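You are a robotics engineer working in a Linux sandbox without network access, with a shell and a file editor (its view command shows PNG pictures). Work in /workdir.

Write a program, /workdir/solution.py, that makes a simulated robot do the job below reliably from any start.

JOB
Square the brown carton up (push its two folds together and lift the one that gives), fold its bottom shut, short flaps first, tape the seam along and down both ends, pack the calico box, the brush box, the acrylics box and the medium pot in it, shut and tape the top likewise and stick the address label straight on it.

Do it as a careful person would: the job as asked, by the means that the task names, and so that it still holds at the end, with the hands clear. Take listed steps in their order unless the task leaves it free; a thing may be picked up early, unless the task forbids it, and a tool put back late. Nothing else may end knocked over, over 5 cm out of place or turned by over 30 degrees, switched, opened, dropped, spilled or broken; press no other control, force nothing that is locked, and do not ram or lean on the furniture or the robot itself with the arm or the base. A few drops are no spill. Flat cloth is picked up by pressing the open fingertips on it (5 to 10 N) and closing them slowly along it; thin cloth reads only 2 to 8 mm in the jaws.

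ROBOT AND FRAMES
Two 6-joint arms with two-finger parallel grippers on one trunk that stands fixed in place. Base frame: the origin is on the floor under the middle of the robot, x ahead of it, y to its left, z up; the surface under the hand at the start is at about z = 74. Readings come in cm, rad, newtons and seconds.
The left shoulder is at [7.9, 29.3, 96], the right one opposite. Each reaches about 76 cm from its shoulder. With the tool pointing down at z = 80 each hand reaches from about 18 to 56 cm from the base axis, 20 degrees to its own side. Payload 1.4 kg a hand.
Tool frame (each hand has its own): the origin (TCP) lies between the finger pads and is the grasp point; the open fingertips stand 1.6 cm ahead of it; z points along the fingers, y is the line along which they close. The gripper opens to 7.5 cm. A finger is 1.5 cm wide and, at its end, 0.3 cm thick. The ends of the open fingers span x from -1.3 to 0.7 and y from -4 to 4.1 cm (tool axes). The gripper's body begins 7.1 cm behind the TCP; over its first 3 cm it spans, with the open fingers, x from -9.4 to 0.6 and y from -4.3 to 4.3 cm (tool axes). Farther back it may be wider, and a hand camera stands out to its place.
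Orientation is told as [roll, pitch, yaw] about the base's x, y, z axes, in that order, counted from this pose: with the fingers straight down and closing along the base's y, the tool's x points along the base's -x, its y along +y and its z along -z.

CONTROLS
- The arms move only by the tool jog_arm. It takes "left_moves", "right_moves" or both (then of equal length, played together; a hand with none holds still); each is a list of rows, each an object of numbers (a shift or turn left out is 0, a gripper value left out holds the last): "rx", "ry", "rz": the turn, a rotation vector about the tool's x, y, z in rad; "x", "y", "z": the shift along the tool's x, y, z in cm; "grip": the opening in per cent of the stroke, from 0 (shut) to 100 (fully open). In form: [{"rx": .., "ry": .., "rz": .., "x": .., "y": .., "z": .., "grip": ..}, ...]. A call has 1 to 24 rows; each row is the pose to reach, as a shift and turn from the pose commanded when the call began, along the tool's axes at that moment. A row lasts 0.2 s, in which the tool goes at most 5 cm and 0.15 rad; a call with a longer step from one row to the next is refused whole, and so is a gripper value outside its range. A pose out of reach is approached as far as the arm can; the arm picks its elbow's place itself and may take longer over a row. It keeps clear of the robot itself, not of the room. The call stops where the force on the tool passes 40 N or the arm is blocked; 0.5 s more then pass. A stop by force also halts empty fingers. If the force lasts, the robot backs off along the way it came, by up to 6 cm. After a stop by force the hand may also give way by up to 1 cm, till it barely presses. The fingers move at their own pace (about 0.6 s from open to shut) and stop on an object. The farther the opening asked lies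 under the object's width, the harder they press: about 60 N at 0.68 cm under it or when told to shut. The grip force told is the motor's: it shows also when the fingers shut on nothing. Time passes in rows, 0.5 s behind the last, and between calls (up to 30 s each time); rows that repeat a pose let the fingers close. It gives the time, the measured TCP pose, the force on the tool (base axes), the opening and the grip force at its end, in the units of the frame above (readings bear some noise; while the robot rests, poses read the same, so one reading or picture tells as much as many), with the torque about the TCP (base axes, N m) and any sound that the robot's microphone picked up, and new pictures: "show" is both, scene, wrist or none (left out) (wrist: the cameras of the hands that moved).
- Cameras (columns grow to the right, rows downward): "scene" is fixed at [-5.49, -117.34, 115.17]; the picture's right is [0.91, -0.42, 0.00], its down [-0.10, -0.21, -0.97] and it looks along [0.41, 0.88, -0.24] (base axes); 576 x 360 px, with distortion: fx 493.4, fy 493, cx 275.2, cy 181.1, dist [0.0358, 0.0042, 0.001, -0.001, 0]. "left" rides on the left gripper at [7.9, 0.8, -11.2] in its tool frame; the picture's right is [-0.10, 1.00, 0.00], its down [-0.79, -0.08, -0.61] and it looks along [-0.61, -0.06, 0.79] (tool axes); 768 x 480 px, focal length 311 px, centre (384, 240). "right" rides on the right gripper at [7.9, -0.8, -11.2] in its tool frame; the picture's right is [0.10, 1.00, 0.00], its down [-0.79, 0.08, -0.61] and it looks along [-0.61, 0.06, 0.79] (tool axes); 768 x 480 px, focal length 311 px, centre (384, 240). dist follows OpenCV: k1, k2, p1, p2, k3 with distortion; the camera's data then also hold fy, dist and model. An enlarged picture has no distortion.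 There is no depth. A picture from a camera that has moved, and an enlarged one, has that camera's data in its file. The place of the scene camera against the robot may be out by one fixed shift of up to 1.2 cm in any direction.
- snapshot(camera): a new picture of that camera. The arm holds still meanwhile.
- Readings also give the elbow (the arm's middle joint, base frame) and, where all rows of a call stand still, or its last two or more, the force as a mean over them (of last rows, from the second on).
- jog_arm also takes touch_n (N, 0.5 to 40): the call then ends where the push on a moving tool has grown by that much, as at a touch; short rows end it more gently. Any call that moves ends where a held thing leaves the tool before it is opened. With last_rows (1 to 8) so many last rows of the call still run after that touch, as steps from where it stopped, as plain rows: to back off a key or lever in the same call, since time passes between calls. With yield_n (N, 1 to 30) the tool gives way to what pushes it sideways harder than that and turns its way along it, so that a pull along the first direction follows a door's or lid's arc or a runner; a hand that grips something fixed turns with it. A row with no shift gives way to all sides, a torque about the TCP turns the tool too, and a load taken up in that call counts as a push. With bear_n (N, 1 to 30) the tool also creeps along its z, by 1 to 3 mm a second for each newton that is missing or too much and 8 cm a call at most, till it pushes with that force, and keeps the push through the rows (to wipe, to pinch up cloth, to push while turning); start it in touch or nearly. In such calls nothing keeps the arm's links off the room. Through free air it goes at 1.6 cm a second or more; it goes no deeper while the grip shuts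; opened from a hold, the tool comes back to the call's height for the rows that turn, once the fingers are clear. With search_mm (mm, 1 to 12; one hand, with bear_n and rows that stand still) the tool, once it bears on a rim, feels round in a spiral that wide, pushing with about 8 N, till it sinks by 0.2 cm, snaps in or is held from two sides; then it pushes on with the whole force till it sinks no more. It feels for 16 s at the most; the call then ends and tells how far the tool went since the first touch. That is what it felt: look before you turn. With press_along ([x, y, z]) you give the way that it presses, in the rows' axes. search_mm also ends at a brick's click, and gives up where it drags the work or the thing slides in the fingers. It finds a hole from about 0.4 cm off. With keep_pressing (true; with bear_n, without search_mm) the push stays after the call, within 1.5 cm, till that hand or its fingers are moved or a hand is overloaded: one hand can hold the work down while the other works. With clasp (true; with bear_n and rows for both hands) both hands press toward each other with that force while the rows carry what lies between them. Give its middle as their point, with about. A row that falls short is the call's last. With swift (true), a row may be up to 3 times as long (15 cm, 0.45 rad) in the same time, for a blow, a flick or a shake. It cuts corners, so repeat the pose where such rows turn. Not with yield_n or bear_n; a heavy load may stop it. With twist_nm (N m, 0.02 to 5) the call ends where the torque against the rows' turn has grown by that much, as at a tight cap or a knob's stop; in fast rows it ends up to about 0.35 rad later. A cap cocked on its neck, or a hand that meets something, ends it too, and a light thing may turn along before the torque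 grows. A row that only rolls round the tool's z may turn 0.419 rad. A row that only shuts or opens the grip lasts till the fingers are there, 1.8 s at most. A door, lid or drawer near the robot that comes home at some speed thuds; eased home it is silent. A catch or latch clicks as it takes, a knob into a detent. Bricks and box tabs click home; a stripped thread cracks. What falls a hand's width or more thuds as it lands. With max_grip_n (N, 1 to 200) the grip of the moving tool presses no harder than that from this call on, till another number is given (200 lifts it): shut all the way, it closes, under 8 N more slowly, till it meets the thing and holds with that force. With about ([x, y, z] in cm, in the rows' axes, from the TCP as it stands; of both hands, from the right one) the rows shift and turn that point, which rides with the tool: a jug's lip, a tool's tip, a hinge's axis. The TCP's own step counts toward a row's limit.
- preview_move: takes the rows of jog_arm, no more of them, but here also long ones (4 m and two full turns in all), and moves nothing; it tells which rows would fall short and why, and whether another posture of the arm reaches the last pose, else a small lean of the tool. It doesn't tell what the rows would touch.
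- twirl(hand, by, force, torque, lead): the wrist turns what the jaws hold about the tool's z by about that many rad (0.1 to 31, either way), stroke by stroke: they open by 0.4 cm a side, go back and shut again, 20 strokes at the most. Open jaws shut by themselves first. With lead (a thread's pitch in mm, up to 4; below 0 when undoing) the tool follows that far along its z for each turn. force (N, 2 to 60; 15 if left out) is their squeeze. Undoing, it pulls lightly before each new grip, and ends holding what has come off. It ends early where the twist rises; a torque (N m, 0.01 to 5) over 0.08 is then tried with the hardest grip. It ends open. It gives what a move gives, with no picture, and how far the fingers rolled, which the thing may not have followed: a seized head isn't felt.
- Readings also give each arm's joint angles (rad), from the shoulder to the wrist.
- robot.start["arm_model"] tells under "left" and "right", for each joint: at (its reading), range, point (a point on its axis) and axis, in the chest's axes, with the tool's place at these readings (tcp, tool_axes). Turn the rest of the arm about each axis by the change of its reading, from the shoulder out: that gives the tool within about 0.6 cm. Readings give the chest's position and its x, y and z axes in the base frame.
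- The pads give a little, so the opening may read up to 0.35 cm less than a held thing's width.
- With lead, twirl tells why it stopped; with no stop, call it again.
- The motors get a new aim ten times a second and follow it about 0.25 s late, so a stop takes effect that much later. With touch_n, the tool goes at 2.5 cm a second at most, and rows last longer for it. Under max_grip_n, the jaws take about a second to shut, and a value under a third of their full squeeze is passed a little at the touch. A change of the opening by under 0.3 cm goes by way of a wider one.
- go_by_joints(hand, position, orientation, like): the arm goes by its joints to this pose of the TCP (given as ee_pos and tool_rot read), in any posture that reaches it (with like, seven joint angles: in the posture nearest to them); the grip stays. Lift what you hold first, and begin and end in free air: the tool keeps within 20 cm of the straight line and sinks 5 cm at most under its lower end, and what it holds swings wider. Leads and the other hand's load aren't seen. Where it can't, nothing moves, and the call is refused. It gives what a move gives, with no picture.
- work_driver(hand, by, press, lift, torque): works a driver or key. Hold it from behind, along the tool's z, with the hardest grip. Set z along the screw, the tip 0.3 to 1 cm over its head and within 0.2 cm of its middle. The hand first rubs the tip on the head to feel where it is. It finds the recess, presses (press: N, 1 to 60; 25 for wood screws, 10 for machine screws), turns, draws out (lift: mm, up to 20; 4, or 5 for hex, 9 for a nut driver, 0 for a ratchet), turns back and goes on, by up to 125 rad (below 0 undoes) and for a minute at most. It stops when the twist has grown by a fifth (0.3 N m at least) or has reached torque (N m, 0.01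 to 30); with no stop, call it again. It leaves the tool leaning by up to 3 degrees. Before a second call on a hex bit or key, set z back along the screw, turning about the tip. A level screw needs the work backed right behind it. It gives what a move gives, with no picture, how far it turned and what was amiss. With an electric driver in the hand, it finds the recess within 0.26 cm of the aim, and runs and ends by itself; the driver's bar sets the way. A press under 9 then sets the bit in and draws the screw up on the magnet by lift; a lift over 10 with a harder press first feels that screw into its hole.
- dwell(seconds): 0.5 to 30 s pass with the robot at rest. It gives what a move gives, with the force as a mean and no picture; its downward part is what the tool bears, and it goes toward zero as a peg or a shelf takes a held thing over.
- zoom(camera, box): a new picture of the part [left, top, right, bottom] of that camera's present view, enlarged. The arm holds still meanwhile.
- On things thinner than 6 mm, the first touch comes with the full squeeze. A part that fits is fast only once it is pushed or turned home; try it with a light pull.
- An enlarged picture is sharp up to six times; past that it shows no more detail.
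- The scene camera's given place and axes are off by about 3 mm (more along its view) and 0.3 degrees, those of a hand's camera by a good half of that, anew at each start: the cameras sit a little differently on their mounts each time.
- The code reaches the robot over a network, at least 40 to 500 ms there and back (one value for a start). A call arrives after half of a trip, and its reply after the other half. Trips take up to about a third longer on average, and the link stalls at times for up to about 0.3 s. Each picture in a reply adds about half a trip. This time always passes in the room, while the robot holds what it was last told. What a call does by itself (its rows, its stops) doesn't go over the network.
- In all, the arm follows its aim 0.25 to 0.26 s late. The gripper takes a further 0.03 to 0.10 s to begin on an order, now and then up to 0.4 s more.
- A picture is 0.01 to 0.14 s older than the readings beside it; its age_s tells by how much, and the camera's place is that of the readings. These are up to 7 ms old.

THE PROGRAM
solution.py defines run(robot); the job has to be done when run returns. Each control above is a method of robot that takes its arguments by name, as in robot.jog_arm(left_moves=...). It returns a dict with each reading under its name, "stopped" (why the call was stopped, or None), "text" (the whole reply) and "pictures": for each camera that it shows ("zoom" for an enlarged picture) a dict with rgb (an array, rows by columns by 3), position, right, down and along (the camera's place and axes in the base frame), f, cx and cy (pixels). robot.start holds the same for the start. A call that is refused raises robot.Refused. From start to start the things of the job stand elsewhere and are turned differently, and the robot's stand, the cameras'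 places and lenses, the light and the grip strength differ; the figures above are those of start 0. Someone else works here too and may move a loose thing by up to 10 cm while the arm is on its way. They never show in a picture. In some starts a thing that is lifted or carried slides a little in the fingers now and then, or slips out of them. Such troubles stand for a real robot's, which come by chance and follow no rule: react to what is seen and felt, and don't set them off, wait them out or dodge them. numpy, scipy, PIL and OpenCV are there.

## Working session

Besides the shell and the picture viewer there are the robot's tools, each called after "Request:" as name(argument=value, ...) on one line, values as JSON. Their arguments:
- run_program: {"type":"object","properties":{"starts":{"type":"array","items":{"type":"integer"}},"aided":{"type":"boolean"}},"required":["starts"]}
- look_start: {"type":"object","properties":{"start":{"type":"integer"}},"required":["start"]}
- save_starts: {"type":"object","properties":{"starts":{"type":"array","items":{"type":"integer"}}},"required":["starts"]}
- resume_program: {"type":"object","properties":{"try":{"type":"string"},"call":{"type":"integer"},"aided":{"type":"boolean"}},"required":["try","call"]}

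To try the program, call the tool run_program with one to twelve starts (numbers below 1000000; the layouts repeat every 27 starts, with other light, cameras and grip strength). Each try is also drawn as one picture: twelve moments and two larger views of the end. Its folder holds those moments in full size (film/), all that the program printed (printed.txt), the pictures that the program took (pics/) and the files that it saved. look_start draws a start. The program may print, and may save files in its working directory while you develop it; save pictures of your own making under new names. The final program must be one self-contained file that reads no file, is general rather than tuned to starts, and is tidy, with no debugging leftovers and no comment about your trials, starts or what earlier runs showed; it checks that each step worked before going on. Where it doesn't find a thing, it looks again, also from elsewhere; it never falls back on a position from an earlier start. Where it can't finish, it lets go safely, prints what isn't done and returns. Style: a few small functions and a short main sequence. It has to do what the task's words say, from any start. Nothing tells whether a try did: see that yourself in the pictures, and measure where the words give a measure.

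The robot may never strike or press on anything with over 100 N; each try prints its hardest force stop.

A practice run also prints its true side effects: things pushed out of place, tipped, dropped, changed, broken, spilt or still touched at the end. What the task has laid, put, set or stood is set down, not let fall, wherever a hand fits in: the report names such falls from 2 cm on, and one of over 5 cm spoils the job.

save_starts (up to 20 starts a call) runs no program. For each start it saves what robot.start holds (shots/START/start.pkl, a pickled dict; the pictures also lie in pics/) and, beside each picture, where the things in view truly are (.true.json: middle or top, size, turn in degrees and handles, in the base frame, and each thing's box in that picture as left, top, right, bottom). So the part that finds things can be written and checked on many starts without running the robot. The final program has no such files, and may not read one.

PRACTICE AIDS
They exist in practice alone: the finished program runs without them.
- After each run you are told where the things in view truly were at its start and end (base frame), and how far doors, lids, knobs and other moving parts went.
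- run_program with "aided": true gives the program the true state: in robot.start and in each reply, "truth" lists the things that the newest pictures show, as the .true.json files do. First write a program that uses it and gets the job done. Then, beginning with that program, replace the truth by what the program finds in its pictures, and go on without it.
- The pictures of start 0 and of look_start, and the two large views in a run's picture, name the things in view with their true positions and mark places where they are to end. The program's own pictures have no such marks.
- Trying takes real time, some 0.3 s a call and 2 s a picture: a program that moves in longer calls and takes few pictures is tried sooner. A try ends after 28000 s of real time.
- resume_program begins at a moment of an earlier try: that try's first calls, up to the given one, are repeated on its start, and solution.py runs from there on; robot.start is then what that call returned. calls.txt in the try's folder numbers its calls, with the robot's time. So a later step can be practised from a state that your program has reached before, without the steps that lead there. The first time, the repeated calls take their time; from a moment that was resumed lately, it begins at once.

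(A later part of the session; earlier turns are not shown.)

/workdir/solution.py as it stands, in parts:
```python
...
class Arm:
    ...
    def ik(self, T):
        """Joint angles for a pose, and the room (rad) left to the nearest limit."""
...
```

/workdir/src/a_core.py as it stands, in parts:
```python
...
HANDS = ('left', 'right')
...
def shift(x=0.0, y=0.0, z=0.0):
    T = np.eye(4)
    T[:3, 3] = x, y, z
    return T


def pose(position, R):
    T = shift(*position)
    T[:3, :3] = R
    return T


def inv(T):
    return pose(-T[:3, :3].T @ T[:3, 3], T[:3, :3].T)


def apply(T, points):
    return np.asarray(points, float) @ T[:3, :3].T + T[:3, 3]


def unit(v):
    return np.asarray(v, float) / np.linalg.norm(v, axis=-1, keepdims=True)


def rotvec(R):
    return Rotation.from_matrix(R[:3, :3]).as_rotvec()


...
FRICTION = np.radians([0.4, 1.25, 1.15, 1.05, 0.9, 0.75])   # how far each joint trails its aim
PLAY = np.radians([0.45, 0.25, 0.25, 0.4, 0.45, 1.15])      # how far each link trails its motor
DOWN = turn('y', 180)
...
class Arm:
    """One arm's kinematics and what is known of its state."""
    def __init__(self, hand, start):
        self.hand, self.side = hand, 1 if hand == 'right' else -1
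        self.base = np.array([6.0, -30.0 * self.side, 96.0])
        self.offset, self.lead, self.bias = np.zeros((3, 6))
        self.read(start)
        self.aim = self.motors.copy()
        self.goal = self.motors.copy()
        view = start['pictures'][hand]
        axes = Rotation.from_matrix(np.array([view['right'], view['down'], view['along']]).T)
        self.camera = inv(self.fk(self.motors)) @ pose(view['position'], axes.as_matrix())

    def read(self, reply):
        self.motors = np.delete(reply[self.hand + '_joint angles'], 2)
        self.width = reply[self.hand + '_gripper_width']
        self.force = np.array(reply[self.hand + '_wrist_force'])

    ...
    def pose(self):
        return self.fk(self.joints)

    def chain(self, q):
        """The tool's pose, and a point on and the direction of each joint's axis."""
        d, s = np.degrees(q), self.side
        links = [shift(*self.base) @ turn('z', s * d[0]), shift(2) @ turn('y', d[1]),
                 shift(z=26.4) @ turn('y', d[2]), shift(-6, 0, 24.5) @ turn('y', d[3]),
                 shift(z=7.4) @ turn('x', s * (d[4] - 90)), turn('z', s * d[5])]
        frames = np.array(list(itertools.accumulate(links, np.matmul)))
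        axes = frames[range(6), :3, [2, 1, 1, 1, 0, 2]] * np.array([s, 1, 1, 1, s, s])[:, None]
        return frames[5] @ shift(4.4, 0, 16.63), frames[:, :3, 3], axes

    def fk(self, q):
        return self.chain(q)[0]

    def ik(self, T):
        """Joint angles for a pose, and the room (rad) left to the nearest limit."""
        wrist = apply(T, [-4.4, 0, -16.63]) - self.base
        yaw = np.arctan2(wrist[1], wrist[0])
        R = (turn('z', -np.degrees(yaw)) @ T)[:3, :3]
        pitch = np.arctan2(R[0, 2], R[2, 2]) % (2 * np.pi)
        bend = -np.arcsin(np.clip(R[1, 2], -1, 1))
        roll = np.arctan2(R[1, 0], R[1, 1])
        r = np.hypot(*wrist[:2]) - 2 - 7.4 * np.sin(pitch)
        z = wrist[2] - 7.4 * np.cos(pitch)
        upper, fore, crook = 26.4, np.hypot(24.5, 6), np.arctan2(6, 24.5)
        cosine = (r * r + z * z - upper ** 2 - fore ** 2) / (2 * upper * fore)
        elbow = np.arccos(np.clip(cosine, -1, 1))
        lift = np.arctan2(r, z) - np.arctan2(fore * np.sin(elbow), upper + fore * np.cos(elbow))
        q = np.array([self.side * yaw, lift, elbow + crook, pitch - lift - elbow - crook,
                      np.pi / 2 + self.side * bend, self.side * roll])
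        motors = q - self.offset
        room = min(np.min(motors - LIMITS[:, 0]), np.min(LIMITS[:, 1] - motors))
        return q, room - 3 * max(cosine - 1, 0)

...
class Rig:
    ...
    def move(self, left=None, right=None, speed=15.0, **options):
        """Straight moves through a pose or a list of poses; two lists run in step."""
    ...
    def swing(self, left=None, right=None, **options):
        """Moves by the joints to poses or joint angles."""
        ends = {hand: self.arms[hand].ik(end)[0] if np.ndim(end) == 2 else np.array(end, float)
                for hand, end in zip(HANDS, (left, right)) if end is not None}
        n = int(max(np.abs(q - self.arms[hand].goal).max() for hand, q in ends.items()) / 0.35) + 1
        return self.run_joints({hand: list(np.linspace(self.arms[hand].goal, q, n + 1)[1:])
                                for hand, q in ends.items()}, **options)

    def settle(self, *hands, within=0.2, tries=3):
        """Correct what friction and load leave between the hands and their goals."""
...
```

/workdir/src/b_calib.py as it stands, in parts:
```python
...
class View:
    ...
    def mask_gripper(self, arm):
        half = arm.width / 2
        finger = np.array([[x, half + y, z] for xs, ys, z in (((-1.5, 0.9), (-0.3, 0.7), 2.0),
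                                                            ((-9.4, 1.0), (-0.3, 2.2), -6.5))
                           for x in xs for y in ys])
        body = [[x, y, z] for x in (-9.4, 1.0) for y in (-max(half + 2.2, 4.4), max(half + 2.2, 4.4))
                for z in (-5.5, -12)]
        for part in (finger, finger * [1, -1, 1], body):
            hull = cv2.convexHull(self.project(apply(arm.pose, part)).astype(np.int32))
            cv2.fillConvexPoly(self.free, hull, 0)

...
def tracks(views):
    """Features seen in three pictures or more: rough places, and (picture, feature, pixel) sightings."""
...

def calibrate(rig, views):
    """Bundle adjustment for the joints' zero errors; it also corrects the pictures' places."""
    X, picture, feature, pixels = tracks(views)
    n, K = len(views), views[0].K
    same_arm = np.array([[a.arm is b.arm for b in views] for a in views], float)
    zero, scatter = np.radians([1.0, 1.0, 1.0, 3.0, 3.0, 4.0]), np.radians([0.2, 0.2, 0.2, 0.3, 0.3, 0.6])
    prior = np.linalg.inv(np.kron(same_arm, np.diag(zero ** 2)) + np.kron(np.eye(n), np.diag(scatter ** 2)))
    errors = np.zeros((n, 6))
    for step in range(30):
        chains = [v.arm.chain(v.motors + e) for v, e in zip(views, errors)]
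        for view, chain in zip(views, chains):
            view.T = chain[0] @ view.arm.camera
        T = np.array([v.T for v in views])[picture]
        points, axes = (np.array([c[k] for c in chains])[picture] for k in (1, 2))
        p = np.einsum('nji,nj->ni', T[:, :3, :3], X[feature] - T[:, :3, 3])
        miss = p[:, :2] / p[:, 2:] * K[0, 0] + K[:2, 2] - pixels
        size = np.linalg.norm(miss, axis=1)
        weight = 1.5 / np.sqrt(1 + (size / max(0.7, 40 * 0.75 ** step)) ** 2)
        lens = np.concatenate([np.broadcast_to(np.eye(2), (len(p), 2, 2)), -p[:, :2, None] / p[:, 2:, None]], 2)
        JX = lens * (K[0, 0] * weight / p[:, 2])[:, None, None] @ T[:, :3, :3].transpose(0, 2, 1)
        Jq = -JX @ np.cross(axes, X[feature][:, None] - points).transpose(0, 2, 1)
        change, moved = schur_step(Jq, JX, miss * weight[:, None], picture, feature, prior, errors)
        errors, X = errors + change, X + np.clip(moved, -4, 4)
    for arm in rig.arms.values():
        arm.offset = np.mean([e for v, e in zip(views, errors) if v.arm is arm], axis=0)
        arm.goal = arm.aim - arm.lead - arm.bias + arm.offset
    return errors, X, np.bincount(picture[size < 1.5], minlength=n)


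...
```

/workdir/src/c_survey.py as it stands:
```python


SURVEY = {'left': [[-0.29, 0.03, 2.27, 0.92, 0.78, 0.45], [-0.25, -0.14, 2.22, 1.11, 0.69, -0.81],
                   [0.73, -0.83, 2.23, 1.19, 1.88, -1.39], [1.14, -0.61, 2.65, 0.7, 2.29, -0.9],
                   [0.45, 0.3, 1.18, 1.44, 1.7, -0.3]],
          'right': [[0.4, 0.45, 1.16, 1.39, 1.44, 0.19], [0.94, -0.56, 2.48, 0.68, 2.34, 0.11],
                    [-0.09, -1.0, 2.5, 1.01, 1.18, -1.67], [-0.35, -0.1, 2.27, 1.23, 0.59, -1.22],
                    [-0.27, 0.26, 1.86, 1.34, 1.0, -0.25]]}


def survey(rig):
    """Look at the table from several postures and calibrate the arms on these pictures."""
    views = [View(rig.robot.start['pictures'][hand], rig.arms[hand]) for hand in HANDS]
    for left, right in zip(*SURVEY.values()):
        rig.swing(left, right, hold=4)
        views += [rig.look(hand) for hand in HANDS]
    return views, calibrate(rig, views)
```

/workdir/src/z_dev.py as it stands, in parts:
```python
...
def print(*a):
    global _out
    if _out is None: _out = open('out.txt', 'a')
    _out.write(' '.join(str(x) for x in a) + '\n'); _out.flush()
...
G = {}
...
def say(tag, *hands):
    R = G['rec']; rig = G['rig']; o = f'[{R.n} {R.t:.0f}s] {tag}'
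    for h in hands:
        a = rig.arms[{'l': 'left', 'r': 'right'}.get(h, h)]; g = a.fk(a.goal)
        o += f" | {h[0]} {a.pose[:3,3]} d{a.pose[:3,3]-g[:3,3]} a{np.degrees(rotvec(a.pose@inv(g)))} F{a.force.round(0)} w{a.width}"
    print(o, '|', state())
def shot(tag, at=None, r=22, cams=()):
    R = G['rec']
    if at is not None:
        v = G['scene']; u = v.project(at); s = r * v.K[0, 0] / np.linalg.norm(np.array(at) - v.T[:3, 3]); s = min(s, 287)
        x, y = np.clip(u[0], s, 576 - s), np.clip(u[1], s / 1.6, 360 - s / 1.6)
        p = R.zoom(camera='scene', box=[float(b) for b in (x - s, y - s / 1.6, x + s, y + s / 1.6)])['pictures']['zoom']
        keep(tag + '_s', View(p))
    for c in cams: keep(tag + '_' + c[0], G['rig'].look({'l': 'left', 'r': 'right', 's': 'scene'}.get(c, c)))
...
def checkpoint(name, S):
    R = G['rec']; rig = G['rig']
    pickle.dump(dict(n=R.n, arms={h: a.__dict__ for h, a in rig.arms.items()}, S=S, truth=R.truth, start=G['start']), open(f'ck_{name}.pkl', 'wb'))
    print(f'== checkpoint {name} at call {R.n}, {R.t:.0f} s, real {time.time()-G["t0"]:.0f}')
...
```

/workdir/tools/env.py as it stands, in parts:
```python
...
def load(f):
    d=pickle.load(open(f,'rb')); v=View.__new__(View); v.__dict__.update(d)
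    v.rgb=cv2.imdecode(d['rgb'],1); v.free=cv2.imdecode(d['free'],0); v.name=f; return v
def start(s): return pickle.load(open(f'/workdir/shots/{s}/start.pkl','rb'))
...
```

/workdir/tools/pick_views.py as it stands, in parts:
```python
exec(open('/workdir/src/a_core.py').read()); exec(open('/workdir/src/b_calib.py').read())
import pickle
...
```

```bash
cd /workdir; python3 - <<'E'
s=open('src/a_core.py').read()
s=s.replace("PLAY = np.radians([0.45, 0.25, 0.25, 0.4, 0.45, 1.15])      #","PLAY = np.radians([0.36, 0.1, 0.06, 0.38, 0.36, 0.87])      #")
s=s.replace("""        self.read(start)
""","""        self.drift = np.zeros(3)
        self.read(start)
""")
s=s.replace("links = [shift(*self.base) @","links = [shift(*self.base + self.drift) @").replace("-16.63]) - self.base\n","-16.63]) - self.base - self.drift\n")
open('src/a_core.py','w').write(s)
s=open('src/b_calib.py').read()
a=s.index('def calibrate')
s=s[:a]+'''def error_prior(views):
    """Inverse covariance of each picture's six joint errors and three shifts.

    One arm's pictures share their zero errors, and these leave the fingertips within millimetres."""
    zero = np.diag(np.r_[np.radians([0.6, 0.5, 0.6, 2.3, 2.3, 2.5]), 0.17, 0.17, 0.2] ** 2)
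    scatter = np.diag(np.r_[np.radians([0.17, 0.17, 0.17, 0.3, 0.3, 0.45]), 0.05, 0.05, 0.05] ** 2)
    covariance = np.kron(np.eye(len(views)), scatter)
    for arm in {view.arm for view in views}:
        T, points, axes = arm.chain(np.array([0.1, 0.5, 1.58, 1.08, 1.65, 0.4]))
        tie = np.eye(9)
        tie[6:, :6] = -np.cross(axes, T[:3, 3] - points).T
        own = [float(view.arm is arm) for view in views]
        covariance += np.kron(np.outer(own, own), tie @ zero @ tie.T)
    return np.linalg.inv(covariance)


def calibrate(views):
    """Bundle adjustment for the arms' zero errors; it also corrects the pictures' places."""
    X, picture, feature, pixels = tracks(views)
    K, prior, errors = views[0].K, error_prior(views), np.zeros((len(views), 9))
    for step in range(30):
        chains = [v.arm.chain(v.motors + e[:6]) for v, e in zip(views, errors)]
        for view, chain, error in zip(views, chains, errors):
            view.T = shift(*error[6:]) @ chain[0] @ view.arm.camera
        T = np.array([v.T for v in views])[picture]
        points, axes = (np.array([c[k] for c in chains])[picture] for k in (1, 2))
        p = np.einsum('nji,nj->ni', T[:, :3, :3], X[feature] - T[:, :3, 3])
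        miss = p[:, :2] / p[:, 2:] * K[0, 0] + K[:2, 2] - pixels
        weight = 1.5 / np.sqrt(1 + (miss ** 2).sum(1) / max(0.7, 40 * 0.75 ** step) ** 2)
        lens = np.concatenate([np.broadcast_to(np.eye(2), (len(p), 2, 2)), -p[:, :2, None] / p[:, 2:, None]], 2)
        JX = lens * (K[0, 0] * weight / p[:, 2])[:, None, None] @ T[:, :3, :3].transpose(0, 2, 1)
        Jq = np.concatenate([-JX @ np.cross(axes, X[feature][:, None] - points).transpose(0, 2, 1), -JX], 2)
        change, moved = schur_step(Jq, JX, miss * weight[:, None], picture, feature, prior, errors)
        errors, X = errors + change, X + np.clip(moved, -4, 4)
    for arm in {view.arm for view in views}:
        mean = np.mean([e for v, e in zip(views, errors) if v.arm is arm], axis=0)
        arm.offset, arm.drift, arm.goal = mean[:6], mean[6:], arm.goal + mean[:6]


def schur_step(Jq, JX, miss, picture, feature, prior, errors):
    """One Gauss-Newton step for the pictures' errors and the features' places."""
    (n, k), m = errors.shape, feature.max() + 1
    U, V, W = np.zeros((n, k, n, k)), np.tile(np.eye(3) * 1e-3, (m, 1, 1)), np.zeros((m, n, k, 3))
    gq, gX = np.zeros((n, k)), np.zeros((m, 3))
    np.add.at(U, (picture, slice(None), picture), Jq.transpose(0, 2, 1) @ Jq)
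    np.add.at(V, feature, JX.transpose(0, 2, 1) @ JX)
    np.add.at(W, (feature, picture), Jq.transpose(0, 2, 1) @ JX)
    np.add.at(gq, picture, np.einsum('nij,ni->nj', Jq, miss))
    np.add.at(gX, feature, np.einsum('nij,ni->nj', JX, miss))
    W, V = W.reshape(m, k * n, 3), np.linalg.inv(V)
    WV = W @ V
    S = U.reshape(k * n, k * n) + prior - np.tensordot(WV, W, ([0, 2], [0, 2]))
    change = -np.linalg.solve(S, gq.ravel() + prior @ errors.ravel() - np.einsum('mij,mj->i', WV, gX))
    return change.reshape(n, k), -np.einsum('mij,mj->mi', V, gX + change @ W)
'''
s=s.replace("for z in (-5.5, -12)]","for z in (-6.6, -12)]")
open('src/b_calib.py','w').write(s)
s=open('src/c_survey.py').read().replace("    return views, calibrate(rig, views)","    calibrate(views)\n    return views");open('src/c_survey.py','w').write(s)
E
cat > tools/evalcal.py <<'E'
exec(open('/workdir/tools/env.py').read())
for d in sys.argv[1:]:
    s=int(d.split('start')[1]);A={h:Arm(h,start(s)) for h in HANDS};V=[load(f) for f in sorted(glob.glob(d+'/v/*sv*.pkl'))]
    for v in V: v.arm=A[v.hand]
    calibrate(V);G=pickle.load(open(f'tmp/gt{s}.pkl','rb'))
    for h in HANDS:
        a=A[h];E=[]
        for g in G:
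            if g['h']==h and g['n']>40: T=a.fk(g['q']+a.offset+PLAY*g['sg']);E.append(np.r_[T[:3,3]-g['T'][:3,3],np.degrees(rotvec(T@inv(g['T'])))])
        print(s,h,np.degrees(a.offset),a.drift,'err',np.mean(E,0),np.std(E,0))
E
python3 tools/evalcal.py runs/007*
```

```text
12 left [ 0.35 -0.26 -0.04  3.56  0.45 -0.63] [ 1.45 -0.19 -0.53] err [-0.16  0.07 -0.   -0.12  0.51 -0.13] [0.14 0.14 0.12 0.25 0.35 0.39]
12 right [ 0.37  0.48 -0.45 -0.6   0.72 -0.51] [-0.41  0.06  0.26] err [-0.08  0.12 -0.17  0.31  0.4  -0.07] [0.16 0.11 0.03 0.22 0.33 0.3 ]
2 left [ 0.4   0.06 -0.52 -2.5  -0.11 -1.85] [-1.21  0.02  0.18] err [ 0.06  0.02  0.16  0.07  0.59 -0.38] [0.12 0.06 0.08 0.28 0.43 0.37]
2 right [0.66 0.55 0.07 0.06 2.67 0.14] [0.07 0.63 0.2 ] err [-0.14  0.06 -0.08  0.39  0.87 -0.36] [0.14 0.06 0.17 0.31 0.28 0.49]
22 left [ 0.15 -0.39  0.26 -0.35 -0.7  -0.87] [0.02 0.1  0.01] err [ 0.37 -0.11 -0.07  0.27  0.64 -0.58] [0.11 0.16 0.2  0.23 0.39 0.37]
22 right [ 0.44 -0.1  -0.35  4.47  1.37  1.7 ] [ 1.58  0.32 -0.63] err [ 0.03  0.35 -0.34  0.5   0.37 -0.5 ] [0.07 0.16 0.06 0.16 0.37 0.38]
```

```bash
cd /workdir; cat >> src/a_core.py <<'E'


TIP = np.array([-0.3, 0.0, 1.6])


def hand_at(point, along, camera_side, own=TIP):
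    """The tool pose with its own point at a point, the fingers along one way and the camera on another side."""
    z = unit(along)
    y = unit(np.cross(z, camera_side))
    return pose(point, np.c_[np.cross(y, z), y, z]) @ shift(*-np.asarray(own))
E
cat > exp/common.py <<'E'
def TR(k): return G['rec'].truth[k]
def flat_frame():
    # origin: on the table under the front wall's middle; x away from the robot, y to the left
    t=TR('front bottom flap'); c=np.array(TR('brown carton')['centre']); p=np.array(TR('back wall')['pivot'])
    y=unit((c-p)*[1,1,0]); return pose([c[0],c[1],74],np.c_[np.cross(y,[0,0,1]),y,[0,0,1]])
E
sed -i 's#src/z_dev.py \$1#src/z_dev.py exp/common.py $1#' mk
cat > exp/e5.py <<'E'
def experiment(rig,S):
    survey(rig); checkpoint('cal',S)
    F=flat_frame(); S['F']=F; at=apply(F,[0,-5,8])
    L=lambda y,z: F@hand_at([0,y,z],[0.35,-0.8,-0.7],[-1,0,0])
    R=lambda y,z: F@hand_at([0,y,z],[0.35,0.55,-0.75],[-1,0,0])
    rig.swing(L(12.5,8),R(-29,8),grips=dict(left=0,right=0)); say('above','l','r')
    rig.move(L(12.5,1),R(-29,1),speed=8); say('low','l','r'); rig.settle('left','right'); say('settled','l','r')
    rig.move(L(11.9,0.1),R(-28,0.1),speed=5); say('down','l','r'); shot('down',at,28)
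    rig.move(right=R(-25,0.2),speed=3); say('push','l','r'); shot('push',at,28)
    def arc(a,r):
        a=np.radians(a); return R(-11-r*np.cos(a)-0.5*np.sin(a),0.35+r*np.sin(a)-0.5*np.cos(a))
    rig.move(right=[arc(a,r) for a,r in((8,13.8),(15,13.3),(25,12.8))],speed=4); say('25','l','r'); shot('25',at,28)
    checkpoint('25',S)
    cur=25
    for top in(60,90,110):
        rig.move(right=[arc(a,12) for a in range(cur,top+1,5)],speed=8); say(f'{top}','l','r'); shot(f'{top}',at,28); say('')
        rig.move(right=[arc(a,12) for a in range(top,20,-5)],speed=8,hold=4); say(f'back','l','r')
    shot('end',at,28); say('')
E
./mk exp/e5.py
```

```text
03:37:02
```

Request:
run_program(starts=[22], aided=true)

```text
start 22: the program ran to its end; ended at 30 s after 16 calls; force stops 0; side effects: none; picture: runs/008_start22/film.png
truly, at the start (base frame, cm): brown carton middle [47.9, -12.0, 74.2], turned -74.0 degrees; calico box middle [40.2, 4.0, 75.8], turned 16.0 degrees; brown carton inside top [43.8, -13.2, 81.8], turned -74.0 degrees; brush box middle [38.2, 10.7, 75.0], turned 16.0 degrees; acrylics box middle [27.9, 18.3, 75.7], turned -150.0 degrees; medium pot middle [46.8, 27.6, 75.9], turned 43.0 degrees; address label middle [56.1, 14.8, 81.5], turned -74.0 degrees; brown carton left bottom flap middle [39.0, -10.9, 74.8], turned to 0.0 degrees (shut 90.0, open 0.0); brown carton front bottom flap middle [39.6, -14.4, 74.2], turned to 0.0 degrees (shut 90.0, open 0.0); brown carton left wall middle [46.9, -8.7, 74.8], turned to 2.0 degrees (shut 90.0, open 0.0); brown carton back bottom flap middle [43.7, -28.8, 75.1], turned to 0.0 degrees (shut 90.0, open 0.0); label feeder middle [59.8, 15.8, 77.7], turned -74.0 degrees;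 brown carton left top flap middle [54.8, -6.4, 74.8], turned to 0.0 degrees (shut 90.0, open 0.0); brown carton right bottom flap middle [45.1, -32.1, 74.4], turned to -0.0 degrees (shut 90.0, open 0.0); brown carton back wall middle [52.0, -26.4, 75.1], turned to 178.0 degrees (shut 90.0, open 0.0); brown carton front top flap middle [56.2, -9.7, 74.2], turned to 0.0 degrees (shut 90.0, open 0.0)
truly, at the end (base frame, cm): brown carton middle [47.9, -12.0, 74.2], turned -74.0 degrees; calico box middle [40.2, 4.0, 75.8], turned 16.0 degrees; brown carton inside top [43.8, -13.2, 81.8], turned -74.0 degrees; brush box middle [38.2, 10.7, 75.0], turned 16.0 degrees; acrylics box middle [27.9, 18.3, 75.7], turned -150.0 degrees; medium pot middle [46.8, 27.6, 75.9], turned 43.0 degrees; address label middle [56.1, 14.8, 81.5], turned -74.0 degrees; brown carton right wall middle [53.0, -29.8, 74.4], turned to 2.0 degrees (shut 90.0, open 0.0); brown carton right bottom flap middle [45.1, -32.1, 74.4], turned to -0.0 degrees (shut 90.0, open 0.0); red tape gun middle [61.5, -48.8, 76.9], turned 26.0 degrees; brown carton left wall middle [46.9, -8.7, 74.8], turned to 2.0 degrees (shut 90.0, open 0.0); brown carton back wall middle [52.0, -26.4, 75.1], turned to 178.0 degrees (shut 90.0, open 0.0); brown carton left bottom flap middle [39.0, -10.9, 74.8], turned to 0.0 degrees (shut 90.0, open 0.0); brown carton back bottom flap middle [43.7, -28.8, 75.1], turned to 0.0 degrees (shut 90.0, open 0.0); brown carton left top flap middle [54.8, -6.4, 74.8], turned to 0.0 degrees (shut 90.0, open 0.0); brown carton front bottom flap middle [39.6, -14.4, 74.2], turned to 0.0 degrees (shut 90.0, open 0.0)
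truly, parts that move: brown carton left bottom flap turns from 90 (shut) to 0 (open) degrees: 0 at the start, 0 to 0 on the way, 0 at the end; brown carton front bottom flap turns from 90 (shut) to 0 (open) degrees: 0 at the start, 0 to 0 on the way, 0 at the end; brown carton left wall turns from 90 (shut) to 0 (open) degrees: 2 at the start, 2 to 2 on the way, 2 at the end; brown carton back bottom flap turns from 90 (shut) to 0 (open) degrees: 0 at the start, 0 to 0 on the way, 0 at the end; brown carton left top flap turns from 90 (shut) to 0 (open) degrees: 0 at the start, 0 to 0 on the way, 0 at the end; brown carton right bottom flap turns from 90 (shut) to 0 (open) degrees: -0 at the start, -0 to -0 on the way, -0 at the end; brown carton back wall turns from 90 (shut) to 0 (open) degrees: 178 at the start, 178 to 178 on the way, 178 at the end; brown carton front top flap turns from 90 (shut) to 0 (open) degrees: 0 at the start, 0 to 0 on the way, 0 at the end
```

```bash
cd /workdir; ./show 4 480
```

```text
03:37:56
## runs/008_start22
== checkpoint cal at call 15, 21 s, real 24
[16 29s] above | l [42.7  1.  82.1] d[-0.7  0.1 -0.8] a[ 1.   1.3 -0.4] F[ 0. -0.  1.] w0.0 | r [ 56.6 -41.8  80.4] d[ 2.5 -1.4 -2.5] a[-3.  -6.1 -0.4] F[-3.  2. -1.] w0.0 | C[47.9, -12.0, 74.2] y-74 t0 W 2 178 2 B l0 r-0 f0? b0 T l0 r-0 f0? b0?
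Traceback (most recent call last):
  File "solution.py", line 519, in run
    experiment(rig, S)
    ~~~~~~~~~~^^^^^^^^
  File "solution.py", line 535, in experiment
    rig.move(L(12.5,1),R(-29,1),speed=8); say('low','l','r'); rig.settle('left','right'); say('settled','l','r')
    ~~~~~~~~^^^^^^^^^^^^^^^^^^^^^^^^^^^^
  File "solution.py", line 222, in move
    raise Unfinished(f'the {hand} hand cannot reach {way[k][:3, 3].round()}')
<run_path>.Unfinished: the right hand cannot reach [ 55. -41.  76.]

end 16 calls 29 s real 28 cpu 6
```

View /workdir/tmp/a.png

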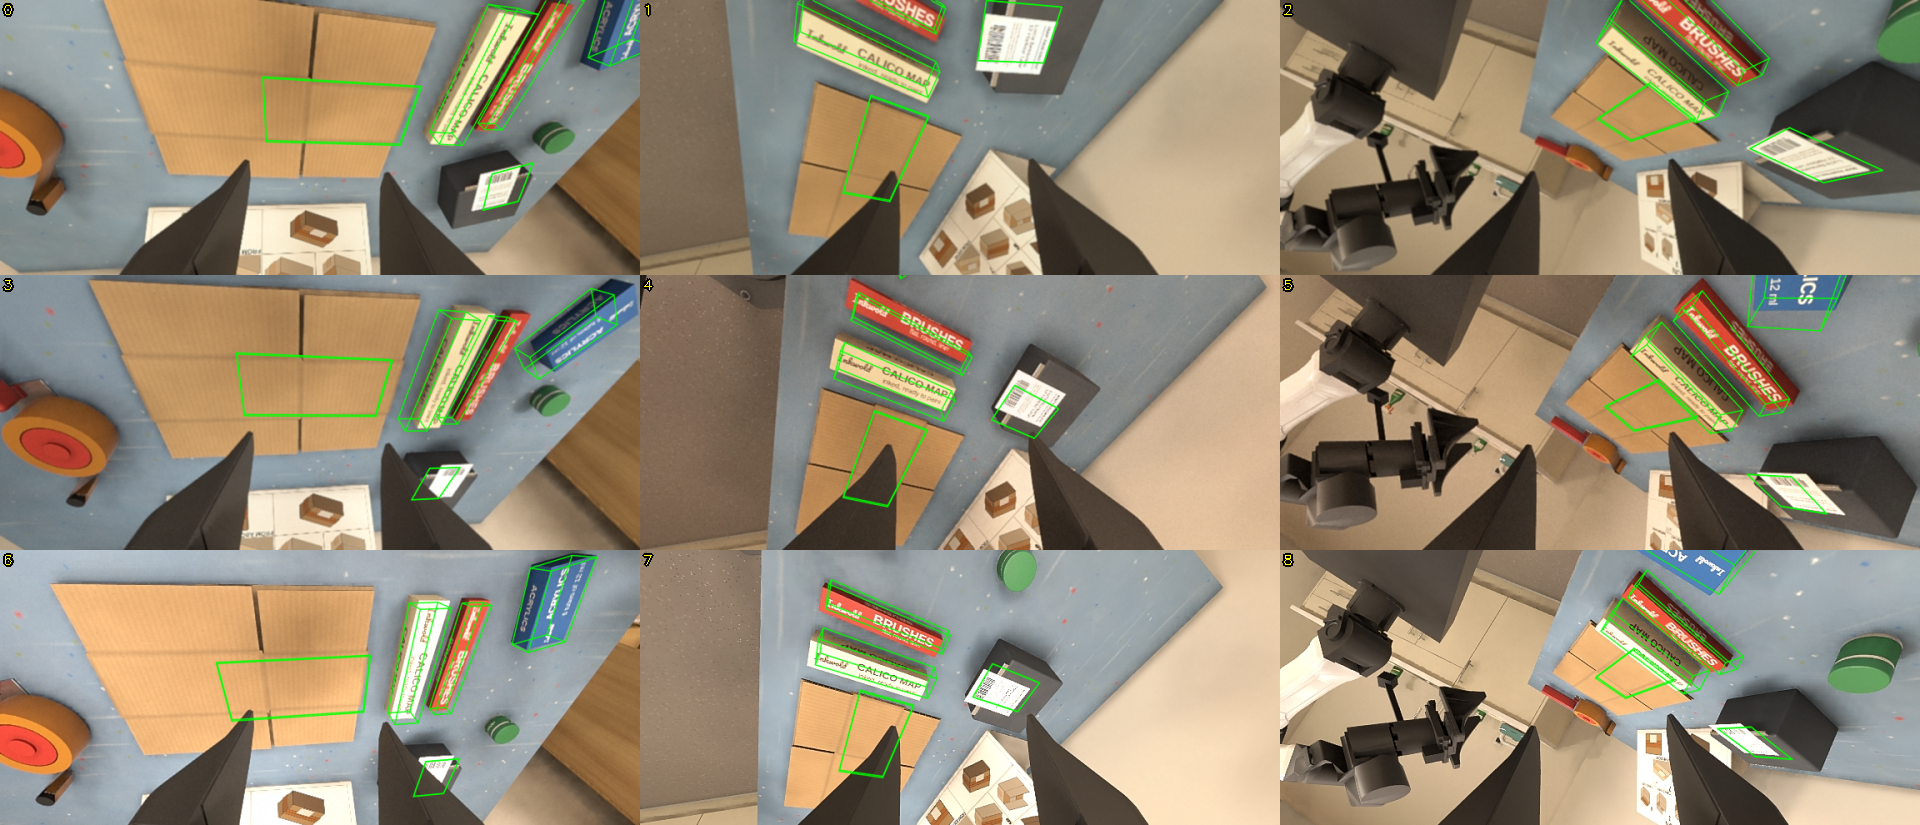

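```bash
cd /workdir; cat > tools/dry.py <<'E'
# dry run of solution.py with an ideal robot (reach check only): dry.py run_dir/ck.pkl
import sys,pickle,os,numpy as np,re
os.makedirs('/workdir/tmp/dry',exist_ok=True);os.chdir('/workdir/tmp/dry');open('out.txt','w').close()
g={'__name__':'sol'};exec(compile(open('/workdir/solution.py').read(),'/workdir/solution.py','exec'),g)
ck=pickle.load(open(g['RESUME'],'rb'))
class Fake:
    class Refused(Exception): pass
    def __init__(s):
        s.start=dict(ck['start']);s.start.pop('truth',None);s.a={h:g['Arm'](h,s.start) for h in g['HANDS']};s.q={h:ck['arms'][h]['aim'] for h in s.a};s.w={h:ck['arms'][h]['width'] for h in s.a}
    def jog_arm(s,**k):
        r=dict(s.start,text='',stopped=None)
        for h,a in s.a.items():
            T=a.fk(s.q[h]);worst=9
            for m in k.get(h+'_moves',[]):
                s.q[h],room=a.ik(T@g['pose']([m['x'],m['y'],m['z']],g['matrix']([m['rx'],m['ry'],m['rz']])));s.w[h]=m.get('grip',s.w[h]/.075)*.075
                if room<worst: worst,qq=room,s.q[h]
            if worst<0.02: r['text']+=f'limit {h} {qq.round(2).tolist()}\n'
            A=g['G']['rig'].arms[h];r[h+'_joint angles']=list(np.insert(s.q[h]-A.lead*g['FRICTION']/(g['FRICTION']+g['PLAY'])-getattr(A,'sag',0),2,0));r[h+'_gripper_width']=s.w[h]
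        return r
    def snapshot(s,camera): return dict(pictures=ck['start']['pictures'])
    def zoom(s,camera,box): return dict(pictures={'zoom':ck['start']['pictures']['scene']})
    def dwell(s,seconds): return s.jog_arm()
g['keep']=lambda *a:None
g['run'](Fake())
L=open('out.txt').read().split('\n')
for i,l in enumerate(L):
    if not l.startswith(('[','==')) or '!!' in L[i-1]: print(l[:200 if not l.startswith('[') else 40])
E
cat >> mk <<'E'
[ -n "$2" ] && [ -z "$3" ] && python3 tools/dry.py
true
E
sed -i 's#^f=\$(ls#python3 -c "import cv2,numpy;cv2.imwrite(\x27tmp/a.png\x27,numpy.zeros((20,20),\x27uint8\x27))"; f=$(ls#' show
python3 - <<'E'
import pickle
for n,k,r in pickle.load(open('/workdir/runs/008_start22/log.pkl','rb')):
    for t in r.get('truth',[]):
        if 'gun' in t['name'] or 'leaf' in t['name']: print(n,t)
E
sed -i 's/    survey(rig); checkpoint(.cal.,S)//; s/\[0.35,0.55,-0.75\]/[0.55,0.4,-0.75]/' exp/e5.py; sed -i 's/rig.swing(L(12.5,8),R(-29,8),grips=dict(left=0,right=0))/rig.swing(L(12.5,8),R(-29,8),grips=dict(left=0,right=0),hold=3)/' exp/e5.py; ./mk exp/e5.py runs/008_start22/ck_cal.pkl
```

```text
16 {'name': 'red tape gun', 'centre': [61.5, -48.8, 76.9], 'size': [30.7, 12.5, 5.8], 'yaw': 26.0, 'tilt': 0, 'foot_top_z': [74.0, 79.8], 'handles': [[53.8, -54.5, 76.9]]}
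03:38:10
end 33 calls 0 s real 0 cpu 0
```

```bash
cd /workdir && ls . src exp tools runs && cat exp/e5.py exp/common.py && cat mk show
```

```text
.:
__pycache__
exp
mk
pics
runs
shots
show
solution.py
src
start0
tmp
tools

exp:
common.py
e1.py
e2.py
e3.py
e4.py
e5.py
lib0.py

runs:
003_start0
004_start0
005_start0
006_start0
006_start1
007_start12
007_start2
007_start22
008_start22

src:
a_core.py
b_calib.py
c_survey.py
z_dev.py

tools:
camerr.py
dry.py
env.py
evalcal.py
fitm.py
gt.py
map.py
mont.py
pick_views.py
sfm.py
tab.py
tab2.py
def experiment(rig,S):

    F=flat_frame(); S['F']=F; at=apply(F,[0,-5,8])
    L=lambda y,z: F@hand_at([0,y,z],[0.35,-0.8,-0.7],[-1,0,0])
    R=lambda y,z: F@hand_at([0,y,z],[0.55,0.4,-0.75],[-1,0,0])
    rig.swing(L(12.5,8),R(-29,8),grips=dict(left=0,right=0),hold=3); say('above','l','r')
    rig.move(L(12.5,1),R(-29,1),speed=8); say('low','l','r'); rig.settle('left','right'); say('settled','l','r')
    rig.move(L(11.9,0.1),R(-28,0.1),speed=5); say('down','l','r'); shot('down',at,28)
    rig.move(right=R(-25,0.2),speed=3); say('push','l','r'); shot('push',at,28)
    def arc(a,r):
        a=np.radians(a); return R(-11-r*np.cos(a)-0.5*np.sin(a),0.35+r*np.sin(a)-0.5*np.cos(a))
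    rig.move(right=[arc(a,r) for a,r in((8,13.8),(15,13.3),(25,12.8))],speed=4); say('25','l','r'); shot('25',at,28)
    checkpoint('25',S)
    cur=25
    for top in(60,90,110):
        rig.move(right=[arc(a,12) for a in range(cur,top+1,5)],speed=8); say(f'{top}','l','r'); shot(f'{top}',at,28); say('')
        rig.move(right=[arc(a,12) for a in range(top,20,-5)],speed=8,hold=4); say(f'back','l','r')
    shot('end',at,28); say('')
def TR(k): return G['rec'].truth[k]
def flat_frame():
    # origin: on the table under the front wall's middle; x away from the robot, y to the left
    t=TR('front bottom flap'); c=np.array(TR('brown carton')['centre']); p=np.array(TR('back wall')['pivot'])
    y=unit((c-p)*[1,1,0]); return pose([c[0],c[1],74],np.c_[np.cross(y,[0,0,1]),y,[0,0,1]])
#!/bin/bash
# usage: ./mk exp/file.py [checkpoint.pkl]
cd /workdir
{ echo "import os; os.environ['OPENBLAS_NUM_THREADS']='1'"; cat $(ls src/[a-y]_*.py) src/z_dev.py exp/common.py $1; if [ -n "$2" ]; then echo "RESUME='/workdir/$2'"; else echo "RESUME=None"; fi; } > solution.py
python3 -m py_compile solution.py; date +%T
[ -n "$2" ] && [ -z "$3" ] && python3 tools/dry.py
true
#!/bin/bash
# usage: ./show [cols] [width] [glob]  : montage of the last run's views + its log
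cd /workdir; n=$(ls -d runs/* | tail -1 | cut -d_ -f1); date +%T
for d in ${n}_*; do echo "## $d"; cat $d/out.txt; done
python3 -c "import cv2,numpy;cv2.imwrite('tmp/a.png',numpy.zeros((20,20),'uint8'))"; f=$(ls ${n}_*/v/${3:-*}.jpg 2>/dev/null); [ -n "$f" ] && python3 tools/mont.py tmp/a.png ${1:-3} ${2:-512} $f
```

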